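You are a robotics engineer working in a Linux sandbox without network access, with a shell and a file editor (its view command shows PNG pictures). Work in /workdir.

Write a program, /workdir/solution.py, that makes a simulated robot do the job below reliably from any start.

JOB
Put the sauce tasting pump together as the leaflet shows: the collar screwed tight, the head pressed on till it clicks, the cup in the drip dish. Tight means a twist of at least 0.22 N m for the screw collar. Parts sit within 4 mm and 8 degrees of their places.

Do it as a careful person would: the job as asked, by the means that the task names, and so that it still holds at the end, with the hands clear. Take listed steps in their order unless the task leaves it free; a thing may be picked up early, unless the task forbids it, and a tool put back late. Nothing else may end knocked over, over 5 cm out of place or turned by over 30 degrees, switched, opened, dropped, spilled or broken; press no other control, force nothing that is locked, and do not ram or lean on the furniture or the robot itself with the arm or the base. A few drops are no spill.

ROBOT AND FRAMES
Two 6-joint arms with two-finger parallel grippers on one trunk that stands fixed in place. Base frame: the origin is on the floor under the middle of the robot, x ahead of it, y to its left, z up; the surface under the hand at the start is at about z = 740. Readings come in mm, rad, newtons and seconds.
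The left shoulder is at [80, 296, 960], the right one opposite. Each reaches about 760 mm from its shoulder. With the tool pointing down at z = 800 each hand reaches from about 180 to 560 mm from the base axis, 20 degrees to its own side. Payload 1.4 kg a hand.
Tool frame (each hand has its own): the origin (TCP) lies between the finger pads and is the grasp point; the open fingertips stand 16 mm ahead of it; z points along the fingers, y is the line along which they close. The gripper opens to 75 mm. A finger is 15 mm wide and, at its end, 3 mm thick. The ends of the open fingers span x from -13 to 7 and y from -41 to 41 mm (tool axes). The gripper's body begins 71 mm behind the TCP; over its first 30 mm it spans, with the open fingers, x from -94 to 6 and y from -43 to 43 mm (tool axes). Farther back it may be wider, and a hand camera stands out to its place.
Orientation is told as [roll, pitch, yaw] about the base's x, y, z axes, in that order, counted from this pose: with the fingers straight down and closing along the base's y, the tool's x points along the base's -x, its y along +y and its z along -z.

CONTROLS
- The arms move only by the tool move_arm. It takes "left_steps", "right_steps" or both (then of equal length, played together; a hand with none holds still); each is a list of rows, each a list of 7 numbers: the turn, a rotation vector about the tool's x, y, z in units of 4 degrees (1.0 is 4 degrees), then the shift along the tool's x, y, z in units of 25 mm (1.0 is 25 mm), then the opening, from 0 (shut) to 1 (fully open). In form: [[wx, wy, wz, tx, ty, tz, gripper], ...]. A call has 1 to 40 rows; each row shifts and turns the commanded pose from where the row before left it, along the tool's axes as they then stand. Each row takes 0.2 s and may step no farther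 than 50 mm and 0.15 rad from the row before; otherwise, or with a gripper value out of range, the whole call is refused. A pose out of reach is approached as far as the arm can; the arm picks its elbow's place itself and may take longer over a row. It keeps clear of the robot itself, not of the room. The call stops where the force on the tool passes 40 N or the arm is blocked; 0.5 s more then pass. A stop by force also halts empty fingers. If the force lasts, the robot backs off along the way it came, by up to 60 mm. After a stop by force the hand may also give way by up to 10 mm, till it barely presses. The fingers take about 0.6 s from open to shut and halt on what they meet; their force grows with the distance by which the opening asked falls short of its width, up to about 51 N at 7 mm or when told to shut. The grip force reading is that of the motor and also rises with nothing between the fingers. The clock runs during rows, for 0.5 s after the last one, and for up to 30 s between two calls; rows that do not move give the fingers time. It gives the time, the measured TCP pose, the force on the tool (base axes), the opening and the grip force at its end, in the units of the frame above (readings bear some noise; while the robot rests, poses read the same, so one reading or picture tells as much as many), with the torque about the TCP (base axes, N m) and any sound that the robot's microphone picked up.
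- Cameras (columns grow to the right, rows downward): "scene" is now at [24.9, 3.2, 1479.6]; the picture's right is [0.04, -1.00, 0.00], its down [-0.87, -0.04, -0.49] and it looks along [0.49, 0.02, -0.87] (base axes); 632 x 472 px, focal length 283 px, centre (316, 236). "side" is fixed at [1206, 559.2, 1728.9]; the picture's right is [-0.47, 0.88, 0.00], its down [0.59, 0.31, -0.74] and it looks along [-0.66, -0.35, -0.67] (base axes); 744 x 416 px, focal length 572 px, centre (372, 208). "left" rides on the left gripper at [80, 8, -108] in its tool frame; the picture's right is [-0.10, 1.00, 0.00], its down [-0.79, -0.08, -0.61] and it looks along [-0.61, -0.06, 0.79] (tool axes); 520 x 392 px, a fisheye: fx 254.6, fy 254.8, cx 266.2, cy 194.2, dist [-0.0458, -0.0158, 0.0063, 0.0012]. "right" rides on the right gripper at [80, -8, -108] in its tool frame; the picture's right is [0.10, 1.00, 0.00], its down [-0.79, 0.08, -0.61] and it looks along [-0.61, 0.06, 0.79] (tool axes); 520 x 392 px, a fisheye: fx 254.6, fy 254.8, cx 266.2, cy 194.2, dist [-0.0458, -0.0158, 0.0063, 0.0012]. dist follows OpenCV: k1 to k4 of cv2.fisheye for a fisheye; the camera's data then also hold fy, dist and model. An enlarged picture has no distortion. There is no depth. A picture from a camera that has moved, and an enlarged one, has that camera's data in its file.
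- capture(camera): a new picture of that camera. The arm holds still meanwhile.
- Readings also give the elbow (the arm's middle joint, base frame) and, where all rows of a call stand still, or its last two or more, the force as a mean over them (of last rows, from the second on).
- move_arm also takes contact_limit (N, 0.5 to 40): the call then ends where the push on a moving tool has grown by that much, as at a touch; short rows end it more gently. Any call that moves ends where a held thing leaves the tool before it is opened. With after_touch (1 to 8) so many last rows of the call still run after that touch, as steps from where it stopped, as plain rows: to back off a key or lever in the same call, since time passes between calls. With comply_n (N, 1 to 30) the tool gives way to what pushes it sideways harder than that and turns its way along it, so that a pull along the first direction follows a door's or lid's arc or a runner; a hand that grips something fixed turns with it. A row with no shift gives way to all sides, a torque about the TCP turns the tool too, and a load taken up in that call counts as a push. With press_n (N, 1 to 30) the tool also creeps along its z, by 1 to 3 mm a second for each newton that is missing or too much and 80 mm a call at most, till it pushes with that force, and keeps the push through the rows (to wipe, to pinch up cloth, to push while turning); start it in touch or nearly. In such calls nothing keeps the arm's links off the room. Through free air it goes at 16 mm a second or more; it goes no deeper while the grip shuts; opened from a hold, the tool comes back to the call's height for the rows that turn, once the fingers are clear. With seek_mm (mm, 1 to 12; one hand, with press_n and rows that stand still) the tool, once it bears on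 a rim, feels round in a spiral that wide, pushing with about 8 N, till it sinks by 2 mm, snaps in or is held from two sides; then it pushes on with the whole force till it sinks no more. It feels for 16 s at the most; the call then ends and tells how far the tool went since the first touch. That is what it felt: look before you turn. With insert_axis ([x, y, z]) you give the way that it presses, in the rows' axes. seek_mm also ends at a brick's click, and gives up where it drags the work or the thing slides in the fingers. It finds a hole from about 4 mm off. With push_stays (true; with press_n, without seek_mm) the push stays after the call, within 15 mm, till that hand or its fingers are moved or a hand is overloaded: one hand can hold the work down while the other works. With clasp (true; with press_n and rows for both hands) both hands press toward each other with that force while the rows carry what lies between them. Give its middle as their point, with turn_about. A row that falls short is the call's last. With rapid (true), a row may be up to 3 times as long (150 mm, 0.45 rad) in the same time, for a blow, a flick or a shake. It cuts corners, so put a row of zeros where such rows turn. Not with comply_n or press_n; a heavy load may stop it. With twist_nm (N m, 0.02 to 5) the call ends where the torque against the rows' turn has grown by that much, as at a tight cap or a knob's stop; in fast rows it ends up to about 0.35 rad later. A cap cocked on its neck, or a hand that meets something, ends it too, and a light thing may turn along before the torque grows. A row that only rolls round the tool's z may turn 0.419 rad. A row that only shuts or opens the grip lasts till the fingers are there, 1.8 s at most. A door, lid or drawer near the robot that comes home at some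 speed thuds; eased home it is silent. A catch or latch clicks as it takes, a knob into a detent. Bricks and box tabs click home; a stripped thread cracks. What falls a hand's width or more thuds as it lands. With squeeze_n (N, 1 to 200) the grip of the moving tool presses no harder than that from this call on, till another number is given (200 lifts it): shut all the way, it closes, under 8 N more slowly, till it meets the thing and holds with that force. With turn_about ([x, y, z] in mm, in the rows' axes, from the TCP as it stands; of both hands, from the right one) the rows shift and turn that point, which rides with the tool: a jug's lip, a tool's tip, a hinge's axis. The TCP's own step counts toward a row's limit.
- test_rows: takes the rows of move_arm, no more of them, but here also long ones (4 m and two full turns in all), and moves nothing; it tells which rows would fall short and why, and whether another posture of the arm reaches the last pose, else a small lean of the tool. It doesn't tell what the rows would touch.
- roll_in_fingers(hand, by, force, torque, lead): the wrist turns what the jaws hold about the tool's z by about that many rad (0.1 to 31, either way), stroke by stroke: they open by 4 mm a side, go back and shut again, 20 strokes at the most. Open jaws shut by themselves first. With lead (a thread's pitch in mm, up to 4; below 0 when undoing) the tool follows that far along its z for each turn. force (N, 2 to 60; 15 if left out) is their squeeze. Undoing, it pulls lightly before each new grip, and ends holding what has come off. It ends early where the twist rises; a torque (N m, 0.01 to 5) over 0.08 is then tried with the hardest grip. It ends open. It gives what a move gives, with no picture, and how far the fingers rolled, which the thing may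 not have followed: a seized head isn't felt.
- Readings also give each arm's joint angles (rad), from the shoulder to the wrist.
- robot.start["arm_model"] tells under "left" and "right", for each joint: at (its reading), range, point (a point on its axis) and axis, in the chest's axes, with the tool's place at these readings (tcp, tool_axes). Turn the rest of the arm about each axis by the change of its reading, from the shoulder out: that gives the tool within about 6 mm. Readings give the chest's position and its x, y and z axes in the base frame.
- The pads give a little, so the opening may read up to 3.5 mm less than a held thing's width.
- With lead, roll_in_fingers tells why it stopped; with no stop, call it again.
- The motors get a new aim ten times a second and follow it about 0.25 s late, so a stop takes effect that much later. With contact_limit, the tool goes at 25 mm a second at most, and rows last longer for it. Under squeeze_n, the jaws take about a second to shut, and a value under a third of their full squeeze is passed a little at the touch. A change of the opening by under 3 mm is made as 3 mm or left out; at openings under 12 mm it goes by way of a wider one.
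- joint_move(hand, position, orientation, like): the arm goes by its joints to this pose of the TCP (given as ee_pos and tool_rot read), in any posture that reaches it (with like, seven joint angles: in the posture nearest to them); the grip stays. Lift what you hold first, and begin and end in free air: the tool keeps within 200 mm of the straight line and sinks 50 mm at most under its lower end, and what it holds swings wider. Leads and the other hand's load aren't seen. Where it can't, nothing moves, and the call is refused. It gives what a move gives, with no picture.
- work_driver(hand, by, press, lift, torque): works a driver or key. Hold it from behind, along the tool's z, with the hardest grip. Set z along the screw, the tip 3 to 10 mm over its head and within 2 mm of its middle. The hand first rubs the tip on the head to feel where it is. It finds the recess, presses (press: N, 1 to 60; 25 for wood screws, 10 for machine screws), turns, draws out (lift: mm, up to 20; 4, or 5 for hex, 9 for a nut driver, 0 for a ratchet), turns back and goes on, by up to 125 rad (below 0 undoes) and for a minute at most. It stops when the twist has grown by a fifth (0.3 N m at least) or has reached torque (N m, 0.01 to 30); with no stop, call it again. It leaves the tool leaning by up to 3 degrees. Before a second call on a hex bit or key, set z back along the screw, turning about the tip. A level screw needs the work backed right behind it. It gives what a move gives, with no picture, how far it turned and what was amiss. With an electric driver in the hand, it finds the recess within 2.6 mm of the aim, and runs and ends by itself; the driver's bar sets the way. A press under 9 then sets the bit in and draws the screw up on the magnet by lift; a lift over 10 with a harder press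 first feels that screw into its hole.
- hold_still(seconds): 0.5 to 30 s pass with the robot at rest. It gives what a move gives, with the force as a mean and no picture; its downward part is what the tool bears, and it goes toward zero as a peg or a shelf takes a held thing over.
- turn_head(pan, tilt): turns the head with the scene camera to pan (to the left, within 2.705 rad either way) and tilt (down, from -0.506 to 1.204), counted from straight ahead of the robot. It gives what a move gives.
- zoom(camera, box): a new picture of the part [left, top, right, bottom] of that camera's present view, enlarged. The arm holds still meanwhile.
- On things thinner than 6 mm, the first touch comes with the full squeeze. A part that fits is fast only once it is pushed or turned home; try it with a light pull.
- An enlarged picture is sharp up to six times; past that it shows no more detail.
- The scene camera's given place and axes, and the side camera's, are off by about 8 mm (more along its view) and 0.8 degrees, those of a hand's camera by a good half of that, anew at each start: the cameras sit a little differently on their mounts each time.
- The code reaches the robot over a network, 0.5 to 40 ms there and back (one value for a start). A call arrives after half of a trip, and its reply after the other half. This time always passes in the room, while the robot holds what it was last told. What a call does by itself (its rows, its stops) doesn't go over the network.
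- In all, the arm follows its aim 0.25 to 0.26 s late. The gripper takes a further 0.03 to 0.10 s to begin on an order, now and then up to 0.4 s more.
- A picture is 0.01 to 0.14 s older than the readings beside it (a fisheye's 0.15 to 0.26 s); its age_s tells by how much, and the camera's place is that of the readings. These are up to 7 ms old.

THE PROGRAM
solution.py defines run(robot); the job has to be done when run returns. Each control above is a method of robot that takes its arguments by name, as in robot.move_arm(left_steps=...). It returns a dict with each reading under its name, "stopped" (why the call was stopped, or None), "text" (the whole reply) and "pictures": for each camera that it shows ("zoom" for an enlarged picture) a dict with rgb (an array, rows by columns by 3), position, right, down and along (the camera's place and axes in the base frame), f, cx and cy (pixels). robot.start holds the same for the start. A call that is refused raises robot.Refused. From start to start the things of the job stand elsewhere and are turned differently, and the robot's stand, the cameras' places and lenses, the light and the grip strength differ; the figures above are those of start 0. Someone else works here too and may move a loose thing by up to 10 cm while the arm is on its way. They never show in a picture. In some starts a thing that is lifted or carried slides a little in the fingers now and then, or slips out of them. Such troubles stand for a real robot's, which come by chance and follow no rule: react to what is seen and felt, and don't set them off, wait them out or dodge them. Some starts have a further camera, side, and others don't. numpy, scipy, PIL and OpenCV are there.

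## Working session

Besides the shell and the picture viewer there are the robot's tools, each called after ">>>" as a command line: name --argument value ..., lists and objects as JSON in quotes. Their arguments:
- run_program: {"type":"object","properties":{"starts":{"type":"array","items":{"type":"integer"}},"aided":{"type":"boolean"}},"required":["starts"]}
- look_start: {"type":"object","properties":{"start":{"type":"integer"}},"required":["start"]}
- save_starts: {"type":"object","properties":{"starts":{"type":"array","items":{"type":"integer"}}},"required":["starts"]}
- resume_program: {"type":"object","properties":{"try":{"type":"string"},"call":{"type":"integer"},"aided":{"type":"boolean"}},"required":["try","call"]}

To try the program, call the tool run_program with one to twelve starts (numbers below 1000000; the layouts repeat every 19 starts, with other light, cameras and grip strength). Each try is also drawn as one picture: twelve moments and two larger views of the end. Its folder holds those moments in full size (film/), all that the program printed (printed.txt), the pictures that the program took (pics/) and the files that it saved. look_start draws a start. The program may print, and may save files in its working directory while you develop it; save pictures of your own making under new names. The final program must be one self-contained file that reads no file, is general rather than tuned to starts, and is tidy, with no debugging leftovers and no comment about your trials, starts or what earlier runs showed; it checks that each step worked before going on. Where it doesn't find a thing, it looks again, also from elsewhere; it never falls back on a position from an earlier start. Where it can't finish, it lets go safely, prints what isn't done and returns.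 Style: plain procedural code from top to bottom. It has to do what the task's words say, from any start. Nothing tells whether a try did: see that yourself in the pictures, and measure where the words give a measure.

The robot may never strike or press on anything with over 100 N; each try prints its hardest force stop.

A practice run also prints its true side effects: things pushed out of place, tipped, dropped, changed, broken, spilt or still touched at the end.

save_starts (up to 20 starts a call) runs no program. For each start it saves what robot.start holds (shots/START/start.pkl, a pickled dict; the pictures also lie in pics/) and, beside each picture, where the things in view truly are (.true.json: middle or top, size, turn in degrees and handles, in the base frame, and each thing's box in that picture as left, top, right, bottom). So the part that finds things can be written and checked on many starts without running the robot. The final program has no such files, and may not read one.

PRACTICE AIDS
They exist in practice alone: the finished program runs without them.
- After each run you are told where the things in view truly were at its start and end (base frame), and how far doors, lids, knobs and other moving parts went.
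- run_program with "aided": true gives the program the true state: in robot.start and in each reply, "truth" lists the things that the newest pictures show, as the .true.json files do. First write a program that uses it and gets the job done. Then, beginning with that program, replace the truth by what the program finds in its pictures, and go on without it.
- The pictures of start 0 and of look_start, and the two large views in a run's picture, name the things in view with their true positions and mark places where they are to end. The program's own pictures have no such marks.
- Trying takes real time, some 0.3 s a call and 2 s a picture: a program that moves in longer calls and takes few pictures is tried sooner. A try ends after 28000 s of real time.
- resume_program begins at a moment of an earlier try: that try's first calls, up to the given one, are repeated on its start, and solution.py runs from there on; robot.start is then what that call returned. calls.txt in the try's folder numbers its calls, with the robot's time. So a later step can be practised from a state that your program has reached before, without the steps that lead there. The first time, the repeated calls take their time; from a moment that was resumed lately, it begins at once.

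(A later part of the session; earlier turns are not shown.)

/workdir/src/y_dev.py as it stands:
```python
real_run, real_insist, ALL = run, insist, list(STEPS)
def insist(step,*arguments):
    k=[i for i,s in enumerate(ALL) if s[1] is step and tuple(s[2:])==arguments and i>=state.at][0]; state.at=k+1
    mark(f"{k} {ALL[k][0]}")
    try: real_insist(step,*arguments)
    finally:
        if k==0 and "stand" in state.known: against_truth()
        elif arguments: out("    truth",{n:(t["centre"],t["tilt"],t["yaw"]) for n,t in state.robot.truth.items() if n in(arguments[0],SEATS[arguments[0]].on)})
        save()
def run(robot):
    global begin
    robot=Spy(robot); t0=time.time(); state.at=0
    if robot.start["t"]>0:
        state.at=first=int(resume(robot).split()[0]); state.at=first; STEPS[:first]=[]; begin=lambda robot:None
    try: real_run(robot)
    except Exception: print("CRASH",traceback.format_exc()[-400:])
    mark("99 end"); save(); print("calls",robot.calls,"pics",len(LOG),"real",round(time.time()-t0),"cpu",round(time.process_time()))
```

```bash
cd /workdir; ls; ls src; wc -l src/*; cat build.sh; ls runs | tail
```

```text
build.sh
cal.pkl
cal2.pkl
cal3.pkl
cal4.pkl
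cal5.pkl
cmp.sh
dev
ed.py
m.png
m2.png
m3.png
mont.py
off.py
old1
old2
parts4.pkl
parts5.pkl
parts6.pkl
pics
runs
shots
shp.py
solution.py
src
start0
sum.sh
t.py
truth19.json
a_geom.py
b_shapes.py
c_vision.py
d_arm.py
e_clear.py
f_move.py
g_look.py
h_find.py
h_plan.py
i_hand.py
j_screw.py
k_job.py
y_cup.py
y_dev.py
y_dev2.py
y_grip.py
y_probe.py
y_survey.py
z_debug.py
   245 src/a_geom.py
    54 src/b_shapes.py
   179 src/c_vision.py
   173 src/d_arm.py
    89 src/e_clear.py
   170 src/f_move.py
   113 src/g_look.py
   217 src/h_find.py
   185 src/h_plan.py
   297 src/i_hand.py
    89 src/j_screw.py
   107 src/k_job.py
    19 src/y_cup.py
    17 src/y_dev.py
    16 src/y_dev2.py
    13 src/y_grip.py
    20 src/y_probe.py
    11 src/y_survey.py
    73 src/z_debug.py
  2087 total
cd /workdir/src; cat [a-x]_*.py z_debug.py $1 > ../solution.py
028_start9
029_start4
030_start4
031_start39
031_start40
031_start41
031_start43
031_start44
031_start45
032_start43
```

```bash
cd /workdir; sh build.sh y_dev.py; cat src/a_geom.py src/b_shapes.py
```

```text
"""Puts the sauce tasting pump together in the leaflet's order.

Things are found by laying the outlines of their known shapes on the edges in the pictures.
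Poses are 4 x 4 matrices in the base frame, in mm. A part's own z axis points up when it is fitted.
"""
from contextlib import suppress
from types import SimpleNamespace as Record

import cv2
import numpy as np
from scipy.sparse.csgraph import shortest_path
from scipy.spatial.distance import cdist
from scipy.spatial.transform import Rotation

TABLE = 740.0
DEG = np.pi / 180
EYE = np.eye(4)
UP = np.array([0.0, 0.0, 1.0])
SIDE = {"left": 1, "right": -1}
OTHER = {"left": "right", "right": "left"}
state = Record()
rng = np.random.default_rng(0)
inv = np.linalg.inv
norm = np.linalg.norm


class Trouble(Exception):
    """A step did not work out."""


class NoWay(Trouble):
    """An arm has no clear way to where it should go."""


# ---------------------------------------------------------------- poses

def shift(x=0.0, y=0.0, z=0.0):
    xyz = np.stack(np.broadcast_arrays(x, y, z), -1)
    T = np.tile(EYE, xyz.shape[:-1] + (1, 1))
    T[..., :3, 3] = xyz
    return T


def spin(axis, angle):
    i, j = ("xyz".index(axis) + 1) % 3, ("xyz".index(axis) + 2) % 3
    T = np.tile(EYE, np.shape(angle) + (1, 1))
    T[..., i, i] = T[..., j, j] = np.cos(angle)
    T[..., j, i] = np.sin(angle)
    T[..., i, j] = -np.sin(angle)
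    return T


def unit(v):
    return v / (norm(v, axis=-1, keepdims=True) + 1e-12)


def axes(position, x, z):
    """The pose at a position whose z axis is z and whose x axis is the nearest to x."""
    z = unit(np.asarray(z, float))
    y = unit(np.cross(z, x))
    T = np.tile(EYE, y.shape[:-1] + (1, 1))
    T[..., :3, :] = np.stack(np.broadcast_arrays(np.cross(y, z), y, z, position), -1)
    return T


def carry(T, points):
    return np.asarray(points, float) @ np.swapaxes(T[..., :3, :3], -1, -2) + T[..., None, :3, 3]


def spot(T, x=0.0, y=0.0, z=0.0):
    return T[..., :3, :3] @ [x, y, z] + T[..., :3, 3]


def nudged(T, motion):
    """T turned about its own origin and shifted by motion = (rotation vector, shift), in base axes."""
    out = T.copy()
    out[:3, :3] = cv2.Rodrigues(np.array(motion[:3], float))[0] @ T[:3, :3]
    out[:3, 3] += motion[3:]
    return out


def motion_between(A, B):
    R = B[:3, :3] @ A[:3, :3].T
    sine = (R - R.T)[[2, 0, 1], [1, 2, 0]] / 2
    return np.concatenate([unit(sine) * np.arctan2(norm(sine), (np.trace(R) - 1) / 2), B[:3, 3] - A[:3, 3]])


def lever(offset):
    """Turns a motion about one point into the same motion about the point at this offset from it."""
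    return np.block([[np.eye(3), np.zeros((3, 3))], [np.cross(np.eye(3), offset).T, np.eye(3)]])


def spread(lean, turn, across, height, pivot=(0, 0, 0)):
    """A pose's covariance from degrees of lean and turn about a pivot off its origin, and mm sideways and up."""
    root = lever(-np.array(pivot, float)) * [lean * DEG, lean * DEG, turn * DEG, across, across, height]
    return root @ root.T


def along(offset):
    """The covariance of a pose that is in doubt by this offset, either way."""
    return np.outer(np.r_[0, 0, 0, offset], np.r_[0, 0, 0, offset])


# ---------------------------------------------------------------- shapes

def sections(rows):
    """Rows of (z, radius) or (z, half length, half width, corner radius[, middle x, middle y])."""
    return np.array([(r[0], r[1], r[1], r[1], 0, 0) if len(r) == 2 else (*r, 0, 0)[:6] for r in rows], float)


def solid(outer, inner=(), at=EYE, soft=(), clear=False):
    """A body lofted through its sections, less a hollow. Sections listed as soft show no edge."""
    return Record(kind="solid", outer=sections(outer), inner=sections(inner), at=at, soft=soft, clear=clear)


def wire(points, radius):
    return Record(kind="wire", line=np.array(points, float), radius=radius)


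def block(x, y, z):
    """A box from the given ranges of x, y and z."""
    half, middle = (np.ptp(x) / 2, np.ptp(y) / 2), (np.mean(x), np.mean(y))
    return solid([(height, *half, 0.2, *middle) for height in z])


def peg(x, y, radius, height, bore=0.0):
    hollow = [(9, bore), (height, bore)] if bore else ()
    return solid([(8, radius), (height, radius)], hollow, shift(x, y))


def hulls(shape):
    """Upright rounded boxes that enclose a shape: (pose, half sizes, corner radius)."""
    out = []
    for piece in shape:
        if piece.kind == "ball":
            out.append((EYE, np.full(3, piece.radius), piece.radius))
        elif piece.kind == "wire":
            for a, b in zip(piece.line, piece.line[1:]):
                half = np.array([piece.radius, piece.radius, norm(b - a) / 2 + piece.radius / 2])
                out.append((axes((a + b) / 2, [0.1, 1, 0], b - a), half, piece.radius))
        else:
            for a, b in zip(piece.outer, piece.outer[1:]):
                wide = a if a[1] > b[1] else b
                if b[0] - a[0] > 0.1:
                    middle = shift(wide[4], wide[5], (a[0] + b[0]) / 2)
                    out.append((piece.at @ middle, np.array([*wide[1:3], (b[0] - a[0]) / 2]), wide[3]))
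    return out


def hull_distance(T, half, corner, points):
    local = np.abs((points - T[:3, 3]) @ T[:3, :3])
    dx, dy, dz = local[..., 0] - half[0] + corner, local[..., 1] - half[1] + corner, local[..., 2] - half[2]
    flat = np.hypot(np.maximum(dx, 0), np.maximum(dy, 0)) + np.minimum(np.maximum(dx, dy), 0) - corner
    return np.hypot(np.maximum(flat, 0), np.maximum(dz, 0)) + np.minimum(np.maximum(flat, dz), 0)


def within(loft, points):
    a, b, r, x, y = (np.interp(points[:, 2], loft[:, 0], loft[:, k]) for k in range(1, 6))
    dx, dy = np.maximum(np.abs(points[:, 0] - x) - a + r, 0), np.maximum(np.abs(points[:, 1] - y) - b + r, 0)
    return (points[:, 2] >= loft[0, 0]) & (points[:, 2] <= loft[-1, 0]) & (dx * dx + dy * dy <= r * r)


def inside(shape, points):
    hit = np.zeros(points.shape[:-1], bool)
    for piece in shape:
        if piece.kind == "solid":
            local, loft = (points - piece.at[:3, 3]) @ piece.at[:3, :3], piece.outer
            wide = (loft[:, 1:3] + np.abs(loft[:, 4:])).max(0)
            near = (local[..., 2] >= loft[0, 0]) & (local[..., 2] <= loft[-1, 0])
            near &= (np.abs(local[..., 0]) <= wide[0]) & (np.abs(local[..., 1]) <= wide[1])
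            if near.any():
                near[near] = within(loft, local[near])
                if len(piece.inner):
                    near[near] = ~within(piece.inner, local[near])
                hit |= near
        elif piece.kind == "wire" and piece.radius > 2:
            hit |= cdist(points.reshape(-1, 3), resample(piece.line, 3)).min(1).reshape(hit.shape) < piece.radius + 1
    return hit


ANGLES = np.concatenate([np.linspace(0, np.pi / 2, 25) + k * np.pi / 2 for k in range(4)])
QUADRANTS = np.repeat([[1, 1], [-1, 1], [-1, -1], [1, -1]], 25, axis=0)
RADIAL = np.stack([np.cos(ANGLES), np.sin(ANGLES), 0 * ANGLES], 1)
RAY_STEPS = np.concatenate([np.arange(0.8, 6, 0.8), np.arange(6, 40, 1.5), np.arange(40, 130, 3.0)])[:, None]


def ring(z, a, b, corner, x, y):
    return np.column_stack([QUADRANTS * [a - corner, b - corner] + [x, y], 0 * ANGLES + z]) + corner * RADIAL


def resample(line, step, least=1):
    arc = np.r_[0, np.cumsum(norm(np.diff(line[:, :3], axis=0), axis=1))]
    count = max(least, int(arc[-1] / step))
    where = (np.arange(count) + 0.5) * arc[-1] / count
    return np.stack([np.interp(where, arc, column) for column in line.T], 1)


def solid_edges(piece, eye, step):
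    """Rows of (point, tangent, outward normal) along a solid's rims and along its outline for this eye."""
    eye, out = (eye - piece.at[:3, 3]) @ piece.at[:3, :3], []
    for loft, sign in ((piece.outer, 1), (piece.inner, -1)):
        rings = [ring(*row) for row in loft]
        for k, points in enumerate(rings):
            if sign * (k + 1) not in piece.soft:
                rim = resample(np.column_stack([np.vstack([points, points[:1]]), np.r_[ANGLES, 2 * np.pi]]), step, 8)
                normal = np.stack([np.cos(rim[:, 3]), np.sin(rim[:, 3]), 0 * rim[:, 3]], 1)
                out.append(np.stack([rim[:, :3], np.cross(UP, normal), sign * normal], 1))
        for low, high in zip(rings, rings[1:]):
            normals = np.cross(np.cross(UP, RADIAL), high - low)
            facing = (normals * (eye - low)).sum(1)
            flips = (facing[:-1] * facing[1:] < 0) & (np.arange(99) % 25 != 24) & (high[0, 2] - low[0, 2] > 0.3)
            for i in np.flatnonzero(flips):
                share = facing[i] / (facing[i] - facing[i + 1])
                ends = np.array([r[i] + share * (r[i + 1] - r[i]) for r in (low, high)])
                line = resample(ends, step)
                out.append(np.stack(np.broadcast_arrays(line, unit(ends[1] - ends[0]), sign * unit(normals[i])), 1))
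    out = np.vstack(out) @ piece.at[:3, :3].T
    out[:, 0] += piece.at[:3, 3]
    return out


def ball_edges(piece, eye, step):
    """A steel ball's outline and, if it lies in the open, the horizon that it mirrors."""
    level = unit(resample(RADIAL, step / piece.radius, 16))
    loops = [level @ axes(0, [1, 0.1, 0], eye)[:3, :3].T] + [unit(level + unit(eye))] * piece.in_open
    return np.vstack([np.stack([piece.radius * n, unit(np.roll(n, 1, 0) - np.roll(n, -1, 0)), n], 1) for n in loops])


def contour(shape, eye, step):
    """Points and tangents of the edges that an eye at this place, in the shape's frame, can see."""
    out = []
    for piece in shape:
        if piece.kind == "solid":
            edges = solid_edges(piece, eye, step)
        elif piece.kind == "ball":
            edges = ball_edges(piece, eye, step)
        else:
            line = resample(np.hstack([piece.line, np.gradient(piece.line, axis=0)]), step)
            tangent = unit(line[:, 3:])
            normal = unit(np.cross(tangent, eye - line[:, :3]))
            edges = np.vstack([np.stack([line[:, :3] + piece.radius * n, tangent, n], 1) for n in (normal, -normal)])
        rays = (edges[:, :1] + 0.15 * edges[:, 2:]) + unit(eye - edges[:, :1]) * RAY_STEPS
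        screens = [other for other in shape if other.kind == "solid" and (other is piece or not other.clear)]
        out.append(edges[~inside(screens, rays).any(1)])
    return np.vstack(out)[:, 0], np.vstack(out)[:, 1]
def cup_shape(narrowing=1.0, at=EYE):
    """The thin cup, which turns oval in a grip."""
    outer, inner = ([(z, r * narrowing, r, r * narrowing) for z, r in rows]
                    for rows in (((0, 15.6), (34.5, 21.2), (34.51, 22.2), (36, 22.2)), ((1, 14.8), (36, 20.9))))
    return [solid(outer, inner, at, soft=(2, 3))]


COIL = np.linspace(0, 8, 129)
SHAPES = {
    "jar": [solid([(0, 28, 28, 8), (82.2, 28, 28, 8), (85.5, 21.25)], [(3, 18.55), (85.5, 18.55)],
                  soft=(1, 3, -1, -2), clear=True),
            solid([(85.5, 21.25), (105, 21.25)], [(85.5, 18.55), (105, 18.55)], soft=(-1,)),
            solid([(0, 26.6, 26.6, 9.8)])],
    "barrel": [solid([(0, 4), (46, 4), (52, 13.1), (97.9, 13.1), (97.91, 20.5), (100.5, 20.5), (100.51, 13.5), (112, 13.5)],
                     [(54, 11.4), (112, 11.4)], soft=(-1,))],
    "ball": [Record(kind="ball", radius=6.0, in_open=True)],
    "spring": [wire(np.stack([8.25 * np.cos(2 * np.pi * COIL), 8.25 * np.sin(2 * np.pi * COIL),
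                              np.interp(COIL, [0, 1, 7, 8], [0.8, 2.5, 33.5, 35.2])], 1), 0.77)],
    "piston": [solid([(0, 10), (14.7, 10), (14.71, 5.45), (65.1, 5.45), (67, 4.5)], soft=(4,))],
    "collar": [solid([(0, 25.7), (15.9, 25.6), (15.91, 17.7), (29, 16)], [(26, 6.15), (29, 6.15)], soft=(-1,))],
    "head": [solid([(0, 10.5), (25.2, 10.5), (25.21, 18.5), (27, 19), (29.5, 19), (32, 17.5)], soft=(2, 4, 5)),
             wire([(12, 0, 18.4), (64, 0, 16.6), (67, 0, 16), (69.7, 0, 14.2), (71.4, 0, 11.6), (72, 0, 8.5), (72, 0, 2)], 4)],
    "dish": [solid([(0, 28.7, 25, 2.5), (16, 30, 26, 4.3)], [(3.2, 26.5, 22.3, 1), (16, 27.9, 23.7, 3.5)])],
    "cup": cup_shape(),
    "stand": [solid([(z, 77.7, 75, 0.2, -33.2) for z in (0, 9.5)], soft=(1,)),
              solid([(9.5, 33.1, 33.1, 0.2), (39.8, 32.35, 32.35, 0.2)], [(9.5, 29.75, 29.75, 0.2), (39.8, 30.3, 30.3, 0.2)]),
              solid([(z, 29.65, 33.7, 0.2) for z in (9.5, 14.75)], [(z, 28, 32.05, 0.2) for z in (9.5, 14.75)], shift(-73.4)),
              solid([(0, 9.8, 29.4, 0.2)], at=shift(-32.8, 0, 24.25) @ spin("y", -90 * DEG))],
    "board": [solid([(0, 85, 115, 2.7), (8, 85, 115, 2.7)]), peg(45, 75, 11, 54, 4), peg(45, 0, 14, 14.5, 9.5),
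              peg(45, -75, 5, 22), peg(-45, 75, 5, 22), peg(-45, 0, 7, 16, 3.2)],
    "leaflet": [solid([(z, 0.3, half, 0.2) for z in heights], at=spin("y", 29 * DEG), clear=True)
                for half, heights in ((210, (0, 305)), (202, (8, 96, 184, 272)), (101, (8, 272)), (0.3, (8, 272)))],
}
HULLS = {name: hulls(shape) for name, shape in SHAPES.items()}
HULLS["spring"] = hulls([solid([(0, 9), (36, 9)])])
HULLS["leaflet"] = hulls([solid([(z, 9, 218, 1) for z in (0, 313)], at=spin("y", 29 * DEG)),
                          block((-12, 190), (-218, 218), (0, 14))])
HULLS["dish"] = hulls([block((-30, 30), (-26, 26), (0, 3.2))]
                      + [block((x - 1, x + 1), (-26, 26), (0, 16)) for x in (-29, 29)]
                      + [block((-30, 30), (y - 1, y + 1), (0, 16)) for y in (-25, 25)])
MIDDLES = {"jar": (0, 0, 52), "barrel": (0, 0, 56), "ball": (0, 0, 0), "spring": (0, 0, 18), "piston": (0, 0, 33),
           "collar": (0, 0, 14), "head": (28, 0, 16), "dish": (0, 0, 8), "cup": (0, 0, 18), "stand": (-30, 0, 15),
           "board": (0, 0, 8), "leaflet": (76, 0, 132)}
FINGER = np.array([(-58, -93, 25), (-43, -58, 20), (-30, -40.5, 15.3), (-11.5, -26, 7.6), (0, -19, 5.6), (8, -12.25, 4.2),
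                   (13, -7.7, 3.3), (15.7, -5, 2.8)])
FINGER_BACK = 5.6


def finger_shapes(opening):
    """Both fingers in the tool frame; FINGER lists height, slanted edge and thickness."""
    return [solid([(z, (FINGER_BACK - x) / 2, thick / 2, 0.1, (FINGER_BACK + x) / 2, side * (opening + thick) / 2)
                   for z, x, thick in FINGER], soft=range(len(FINGER))) for side in (1, -1)]
```

```bash
cd /workdir; cat src/c_vision.py src/d_arm.py
```

```text
# ---------------------------------------------------------------- edges in pictures

BINS = 12


def make_view(picture, camera_pose):
    """A picture with its sharp edges (soft shadows are played down) and their strength by direction."""
    image = np.sqrt(picture["rgb"].astype(np.float32) + 4)
    (gx, gy), (wide_x, wide_y) = ([cv2.Sobel(cv2.GaussianBlur(image, (0, 0), blur), -1, k, 1 - k, scale=1 / 8)
                                   for k in (1, 0)] for blur in (0.8, 2.8))
    energy = (gx * gx + gy * gy).mean(2)
    sharp = 1.5 * np.clip(1 - np.sqrt((wide_x ** 2 + wide_y ** 2).mean(2) / (energy + 1e-6)), 0, 1)
    gain = sharp[..., None] / max(0.17, 3.5 * float(np.sqrt(np.percentile(energy, 35))))
    gx, gy = gx * gain, gy * gain
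    xx, xy, yy = (gx * gx).mean(2), (gx * gy).mean(2), (gy * gy).mean(2)
    layers = []
    for angle in np.arange(BINS) * np.pi / BINS:
        c, s = float(np.cos(angle)), float(np.sin(angle))
        across = np.maximum(xx * c * c + 2 * xy * c * s + yy * s * s, 0)
        layer = np.tanh(np.maximum(np.sqrt(across) - np.sqrt(np.maximum(xx + yy - across, 0)), 0))
        layers.append(cv2.GaussianBlur(cv2.dilate(layer, np.ones((3, 3))), (0, 0), 1.0))
    return Record(T=camera_pose, f=picture["f"], middle=np.array([picture["cx"], picture["cy"]]) - 0.5,
                  size=np.array(image.shape[1::-1]), rgb=picture["rgb"], gx=gx, gy=gy, layers=np.array(layers),
                  blockers={})


def project(view, points):
    local = (points - view.T[:3, 3]) @ view.T[:3, :3]
    return view.middle + view.f * local[..., :2] / np.maximum(local[..., 2:], 1)


def in_frame(view, pixels, border=3):
    return ((pixels > border) & (pixels < view.size - 1 - border)).all(-1)


def sample(image, pixels):
    pixels = pixels.astype(np.float32)
    return cv2.remap(image, pixels[..., 0], pixels[..., 1], cv2.INTER_LINEAR)


def shape_of(name):
    if name == "cup" and name in state.held:
        return cup_shape(0.89, axes(0, state.known[name][1, :3], UP))
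    if name == "ball" and name in state.known and middle_of(name)[2] > TABLE + 30:
        return [Record(kind="ball", radius=6.0, in_open=False)]
    return finger_shapes(state.width[name]) if name in SIDE else SHAPES[name]


def visible_edges(view, name, T, spacing=5):
    """The contour of a thing at T, in its own frame, without what other things hide or the frame cuts off."""
    eye = spot(inv(T) @ view.T)
    points, tangents = contour(shape_of(name), eye, spacing * norm(eye) / view.f)
    world = carry(T, points)
    seen = in_frame(view, project(view, world))
    rays = world[:, None] + unit(spot(view.T) - world)[:, None] * RAY_STEPS
    for other, (shape, pose) in view.blockers.items():
        if other != name:
            seen[seen] = ~inside(shape, (rays[seen] - pose[:3, 3]) @ pose[:3, :3]).any(1)
    return points[seen], tangents[seen], seen.mean()


def pixels_and_normals(view, T, points, tangents):
    pixels = project(view, carry(T, points))
    return pixels, unit(project(view, carry(T, points + 0.1 * tangents)) - pixels)[:, ::-1] * [-1, 1]


def direction_bins(normals):
    return np.round(np.arctan2(normals[:, 1], normals[:, 0]) * BINS / np.pi).astype(int) % BINS


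def pixel_gradient(view, T, points):
    """How the pixels of these points change with a motion of T: an array of 2 x 6 matrices."""
    local = (points - view.T[:3, 3]) @ view.T[:3, :3]
    rows = view.T[:3, :2].T - (local[:, :2] / local[:, 2:])[..., None] * view.T[:3, 2]
    rows = rows * (view.f / local[:, 2])[:, None, None]
    return np.concatenate([np.cross((points - spot(T))[:, None], rows), rows], -1)


def surprise(prior, cov, T):
    drift = motion_between(prior, T)
    return drift @ np.linalg.solve(cov, drift)


def add_window(total, image, pixel):
    """Adds the part of an image that lies about a pixel."""
    u, v = np.round(pixel).astype(int) - len(total) // 2
    window = image[max(v, 0):max(v + len(total), 0), max(u, 0):max(u + len(total), 0)]
    total[max(-v, 0):max(-v, 0) + window.shape[0], max(-u, 0):max(-u, 0) + window.shape[1]] += window


def slide_onto_edges(view, T, points, tangents, cov, against):
    """T moved across the view, as far as its covariance allows, to where its edges match best, and that match."""
    pixels, normals = pixels_and_normals(view, T, points, tangents)
    middle = points.mean(0, keepdims=True)
    gradient = pixel_gradient(view, T, carry(T, middle))[0]
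    pixel_cov = gradient @ cov @ gradient.T
    span = int(min(3 * np.sqrt(pixel_cov.diagonal().max()), 150)) + 2
    score = np.zeros((2 * span + 1, 2 * span + 1), np.float32)
    for pixel, k in zip(pixels, direction_bins(normals)):
        add_window(score, view.layers[k], pixel)
    add_window(score, -len(points) * against, project(view, spot(T)))
    (a, b), (_, c), offsets = *inv(pixel_cov + np.eye(2)), np.arange(-span, span + 1.0)
    score = score / len(points) - 0.005 * (a * offsets ** 2 + 2 * b * np.outer(offsets, offsets) + c * offsets[:, None] ** 2)
    goal = project(view, carry(T, middle))[0] + np.unravel_index(score.argmax(), score.shape)[::-1] - span
    for _ in range(3):
        T = nudged(T, cov @ gradient.T @ np.linalg.solve(pixel_cov, goal - project(view, carry(T, middle))[0]))
    return T, score.max()


def settle_on_edges(view, name, T, prior, cov, widths=(4, 3, 2, 2, 1.3, 1, 1)):
    """Moves a thing from T till its edges lie on those of the picture.

    Returns the pose, the share of its edges that match (less if they all run one way), and what the picture
    alone says about the pose: rows whose product with (motion from T, 1) is the misfit.
    """
    stiffness = np.eye(7)
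    stiffness[1:, 1:] = inv(cov)
    for stage, width in enumerate(widths):
        if stage % 4 == 0:
            points, tangents, share = visible_edges(view, name, T)
        if len(points) < 12:
            return Record(T=T, quality=0.0, share=0.0)
        pixels, normals = pixels_and_normals(view, T, points, tangents)
        steps = np.arange(-np.ceil(2.5 * width) - 1, np.ceil(2.5 * width) + 1.1, 0.5)
        probes = pixels[:, None] + normals[:, None] * steps[:, None]
        gx, gy, (nx, ny) = sample(view.gx, probes), sample(view.gy, probes), normals.T[..., None, None]
        across, askew = (np.sqrt((g * g).mean(-1)) for g in (gx * nx + gy * ny, gx * ny - gy * nx))
        edge = np.maximum(across - askew, 0)
        peak = (edge[:, 1:-1] >= edge[:, :-2]) & (edge[:, 1:-1] > edge[:, 2:])
        best = np.argmax(peak * np.tanh(edge[:, 1:-1] / 2.4) * np.exp(-steps[1:-1] ** 2 / (2 * width ** 2)), 1)
        before, top, after = (edge[np.arange(len(edge)), best + k] for k in range(3))
        miss = -steps[best + 1] - 0.25 * np.clip((before - after) / np.minimum(before - 2 * top + after, -1e-6), -1, 1)
        strength = np.tanh(top) ** 2 * peak[np.arange(len(edge)), best]
        world = carry(T, points)
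        swelling = ((pixels - pixels.mean(0)) * normals).sum(1) * 0.15 / norm(world.std(0))
        J = np.column_stack([swelling, np.einsum("ni,nij->nj", normals, pixel_gradient(view, T, world))])
        drift, left = np.r_[0, motion_between(prior, T)], miss
        for _ in range(4):
            weight = 0.5 * strength / (1 + (left / (0.6 * width)) ** 2) ** 2
            step = -np.linalg.solve(J.T @ (J * weight[:, None]) + stiffness, J.T @ (weight * miss) + stiffness @ drift)
            left = miss + J @ step
        T = nudged(T, step[1:])
    rows = np.column_stack([J, miss + J[:, 1:] @ step[1:]]) * np.sqrt(weight)[:, None]
    rows = np.linalg.qr(np.vstack([rows, np.eye(8)[0]]), mode="r")[1:7, 1:]
    match, facing = strength * np.exp(-left ** 2 / 3), (normals @ RADIAL[:50:4, :2].T) ** 4
    weakest = ((match @ facing + 2 * match.mean()) / (facing.sum(0) + 2)).min()
    return Record(T=T, quality=min(match.mean(), 2.2 * weakest), share=share, rows=rows, middle=world.mean(0))


def clutter(view, name, T):
    """For each pixel, how much speaks against a ball there: a spring's coils match its outline, but go on beyond."""
    if name != "ball" or not shape_of(name)[0].in_open:
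        return np.zeros(view.size[::-1], np.float32)
    radius = 6 * view.f / ((spot(T) - spot(view.T)) @ view.T[:3, 2])
    distance = np.hypot(*np.mgrid[(slice(-int(1.7 * radius) - 1, int(1.7 * radius) + 2),) * 2]) / radius
    halo = (np.abs(distance - 1.5) < 0.2).astype(np.float32)
    return 2 * np.maximum(cv2.filter2D(view.layers.max(0), -1, halo / max(halo.sum(), 1)) - 0.6, 0)


def sight(view, name, T, cov):
    """The best fit of a thing that is expected at T with this covariance."""
    points, tangents, _ = visible_edges(view, name, T)
    if len(points) < 12:
        return Record(T=T, quality=0.0, share=0.0)
    points, tangents = points[::len(points) // 120 + 1], tangents[::len(points) // 120 + 1]
    gradients = pixel_gradient(view, T, carry(T, points))
    mean = gradients.mean(0)
    unslid = cov - cov @ mean.T @ np.linalg.solve(mean @ cov @ mean.T + 0.01 * np.eye(2), mean @ cov)
    blur = np.sqrt(np.einsum("nij,jk,nik->n", gradients, unslid, gradients).mean())
    motions = rng.multivariate_normal(np.zeros(6), unslid, int(np.clip(5 * blur - 8, 0, 60)), check_valid="ignore")
    against = clutter(view, name, T)
    starts = [slide_onto_edges(view, nudged(T, motion), points, tangents, cov, against) for motion in [np.zeros(6), *motions]]
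    starts.sort(key=lambda start: -start[1])
    fits = [settle_on_edges(view, name, start, T, cov) for start, _ in starts[:2 + len(starts) // 15]]
    for fit in fits:
        fit.quality -= sample(against, project(view, spot(fit.T))[None, None]).item()
    return max(fits, key=lambda fit: fit.quality - 0.003 * surprise(T, cov, fit.T))


# ---------------------------------------------------------------- the arms

LOWEST = np.array([-2.58, -1.535, 0.33, -1.536, 0.035, -2.059])
HIGHEST = np.array([3.0, 2.059, 3.054, 1.536, 3.107, 2.059])
PARKED = np.array([-0.5, -0.1, 1.55, 1.2, np.pi / 2, 0.0])
FLANGE = spin("y", 90 * DEG) @ shift(44, 0, 166.3)
DOWN = spin("y", np.pi)
CAMERA = {hand: axes([80, 7.8 * s, -108.2], [-0.098 * s, 0.995, 0], [-0.609, -0.06 * s, 0.791])
          for hand, s in SIDE.items()}
# An arm's errors, in order: each joint's offset, sag, sine term, cosine term and play, then the camera's mount.
PLAY, PLAY_SIZE, MOUNT = slice(23, 29), 0.002, slice(29, 35)
ERROR_MEANS = np.r_[np.zeros(6), 0.001, 0.001, 0.012, 0.014, 0.014, np.zeros(24)]
ERROR_SIZES = np.r_[0.015, [0.035] * 5, 0.002, 0.002, 0.005, 0.004, 0.002, [0.015] * 12, [PLAY_SIZE] * 6,
                    [0.006] * 3, 3, 3, 7]


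def links(hand, q):
    """Frames at joints 2 to 6 and of the tool, for one set of joint angles or many."""
    s, q = SIDE[hand], np.moveaxis(q, -1, 0)
    upper = shift(60, 300 * s, 960) @ spin("z", -s * q[0]) @ shift(20) @ spin("y", q[1])
    fore = upper @ shift(z=264) @ spin("y", q[2] - np.pi / 2)
    wrist = fore @ shift(245, 0, 60) @ spin("y", q[3])
    swivel = wrist @ shift(74) @ spin("z", s * (q[4] - np.pi / 2))
    roll = swivel @ spin("x", -s * q[5])
    return upper, fore, wrist, swivel, roll, roll @ FLANGE


def solve_joints(hand, T):
    """Joint angles for tool poses; an elbow angle of zero marks a pose that is too far."""
    s, roll = SIDE[hand], T @ inv(FLANGE)
    x, y, z = np.moveaxis(spot(roll) - [60, 300 * s, 960], -1, 0)
    heading = np.arctan2(y, x)
    M = spin("z", -heading) @ roll
    pitch = np.arctan2(-M[..., 2, 0], M[..., 0, 0])
    out, up, fore = np.hypot(x, y) - 20 - 74 * np.cos(pitch), z + 74 * np.sin(pitch), np.hypot(245, 60)
    bend = np.arccos(np.clip((out ** 2 + up ** 2 - 264 ** 2 - fore ** 2) / (2 * 264 * fore), -1, 1))
    shoulder = np.pi / 2 - np.arctan2(up, out) - np.arctan2(fore * np.sin(bend), 264 + fore * np.cos(bend))
    elbow = (bend + np.arctan2(60, 245)) * (bend > 0)
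    return np.stack([-s * heading, shoulder, elbow, pitch - shoulder - elbow + np.pi / 2,
                     np.pi / 2 + s * np.arcsin(np.clip(M[..., 1, 0], -1, 1)),
                     -s * np.arctan2(-M[..., 1, 2], M[..., 1, 1])], -1)


def joint_error(hand, q, known=None):
    """True less read joint angles."""
    errors, s = (known or state.known)[hand], SIDE[hand]
    upper, fore, wrist, swivel, roll, tool = links(hand, q)
    masses = [(1.2, spot(upper, z=132)), (1.0, spot(fore, 122, 0, 30)), (0.4, spot(swivel)),
              (0.35, spot(swivel, 30)), (0.6, spot(tool, -35, 0, -85))]
    loads = [0 * q[..., 0]]
    for k, (T, axis, sign) in enumerate([(upper, 1, 1), (fore, 1, 1), (wrist, 1, 1), (swivel, 2, s), (roll, 0, -s)]):
        arm = sum(mass * (place - T[..., :3, 3]) for mass, place in masses[k:])
        loads.append(0.00981 * sign * (arm[..., 0] * T[..., 1, axis] - arm[..., 1] * T[..., 0, axis]))
    sag = np.stack(loads, -1) * np.r_[0, errors[6:11]]
    return errors[:6] + sag + np.sin(q) * errors[11:17] + np.cos(q) * errors[17:23] + errors[PLAY]


def reading(hand):
    """The tool's pose as the arm itself reckons it."""
    roll, pitch, yaw = state.reply[hand + "_tool_rot"]
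    return shift(*state.reply[hand + "_ee_pos"]) @ spin("z", yaw) @ spin("y", pitch) @ spin("x", roll) @ DOWN


def joints_now(hand, known=None):
    return state.joints[hand] + joint_error(hand, state.joints[hand], known)


def as_read(hand, q):
    return q - joint_error(hand, q - joint_error(hand, q - joint_error(hand, q)))


def tool_now(hand, known=None):
    return links(hand, joints_now(hand, known))[-1]


def camera_mount(hand, known=None):
    return CAMERA[hand] @ nudged(EYE, (known or state.known)[hand][MOUNT])


def joint_slack(hand, q):
    """How far, in rad, these true joint angles are from the nearest stop and from the wrist's dead centre."""
    read = q - joint_error(hand, q)
    slack = np.minimum(np.minimum(read - LOWEST, HIGHEST - read).min(-1), q[..., 2] - LOWEST[2])
    return np.minimum(slack, 1.3 - np.abs(q[..., 4] - np.pi / 2))


# ---------------------------------------------------------------- what is believed
# state.known holds each arm's errors, the scene camera's pose and the pose of each thing that has been found
# (in the tool frame while it is held). state.doubt is their joint covariance. Each sighting corrects them all.

SLOTS = {"left": np.arange(35), "right": np.arange(35, 70),
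         **{name: 70 + 6 * k + np.arange(6) for k, name in enumerate(["scene", *SHAPES])}}


def pose_of(name, known=None):
    known = known or state.known
    if name in SIDE:
        return tool_now(name, known)
    return tool_now(state.held[name], known) @ known[name] if name in state.held else known[name]


def camera_now(camera, known=None):
    return pose_of(camera, known) @ (camera_mount(camera, known) if camera in SIDE else EYE)


def standing_things():
    return {name: T for name, T in state.known.items() if name in SHAPES and name not in state.held}


def assume(key, value, cov):
    """Replaces a belief by a new one that is independent of all the others."""
    state.known[key] = value
    state.doubt[SLOTS[key]] = state.doubt[:, SLOTS[key]] = 0
    loosen(key, cov)


def loosen(key, cov):
    state.doubt[np.ix_(SLOTS[key], SLOTS[key])] += cov


def forget(name):
    state.known.pop(name, None)
    state.held.pop(name, None)


def shake_play(hand, travelled):
    """What was learnt about the play of a joint fades as that joint moves."""
    kept, slots = np.exp(-np.abs(travelled) / 0.03), SLOTS[hand][PLAY]
    state.known[hand][PLAY] *= kept
    state.doubt[slots] *= kept[:, None]
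    state.doubt[:, slots] *= kept
    state.doubt[slots, slots] += (1 - kept ** 2) * PLAY_SIZE ** 2


def changed(value, step):
    return nudged(value, step) if value.ndim == 2 else value + step


def apparent(view, name, known=None):
    return view.T @ inv(camera_now(view.camera, known)) @ pose_of(name, known)


def expectation(view, name):
    """Where a thing should appear in a view, and how that changes with each belief."""
    T, H = apparent(view, name), np.zeros((6, len(state.doubt)))
    for key in {view.camera, name, state.held.get(name, name)}:
        for column, step in zip(SLOTS[key], 1e-4 * np.eye(len(SLOTS[key]))):
            known = {**state.known, key: changed(state.known[key], step)}
            H[:, column] = motion_between(T, apparent(view, name, known)) / 1e-4
    return T, H


def correct(A, misfit, noise):
    """A step of the Kalman filter, for a misfit that changes with the beliefs by A."""
    total = A @ state.doubt @ A.T + noise
    gain = np.linalg.solve(total, A @ state.doubt).T
    state.known = {key: changed(value, -gain[SLOTS[key]] @ misfit) for key, value in state.known.items()}
    state.doubt -= gain @ total @ gain.T
    state.doubt = (state.doubt + state.doubt.T) / 2


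def learn(view, fit, T, H):
    """Corrects all beliefs by a fit of the thing that was expected at T."""
    rows = fit.rows[:, :6]
    flaws = spread(0.3, 0.3, 0.12, 0.12, fit.middle - spot(fit.T)) + along(0.005 * (fit.middle - spot(view.T)))
    correct(rows @ H, fit.rows @ np.r_[motion_between(fit.T, T), 1], rows @ flaws @ rows.T + np.eye(6))


def settle_upright(name, height):
    """Corrects all beliefs by the fact that a thing stands upright at this height."""
    T = pose_of(name)
    A = np.eye(len(state.doubt))[SLOTS[name][[0, 1, 5]]]
    correct(A, [-T[1, 2], T[0, 2], T[2, 3] - height], np.diag([0.1 * DEG, 0.1 * DEG, 0.15]) ** 2)
```

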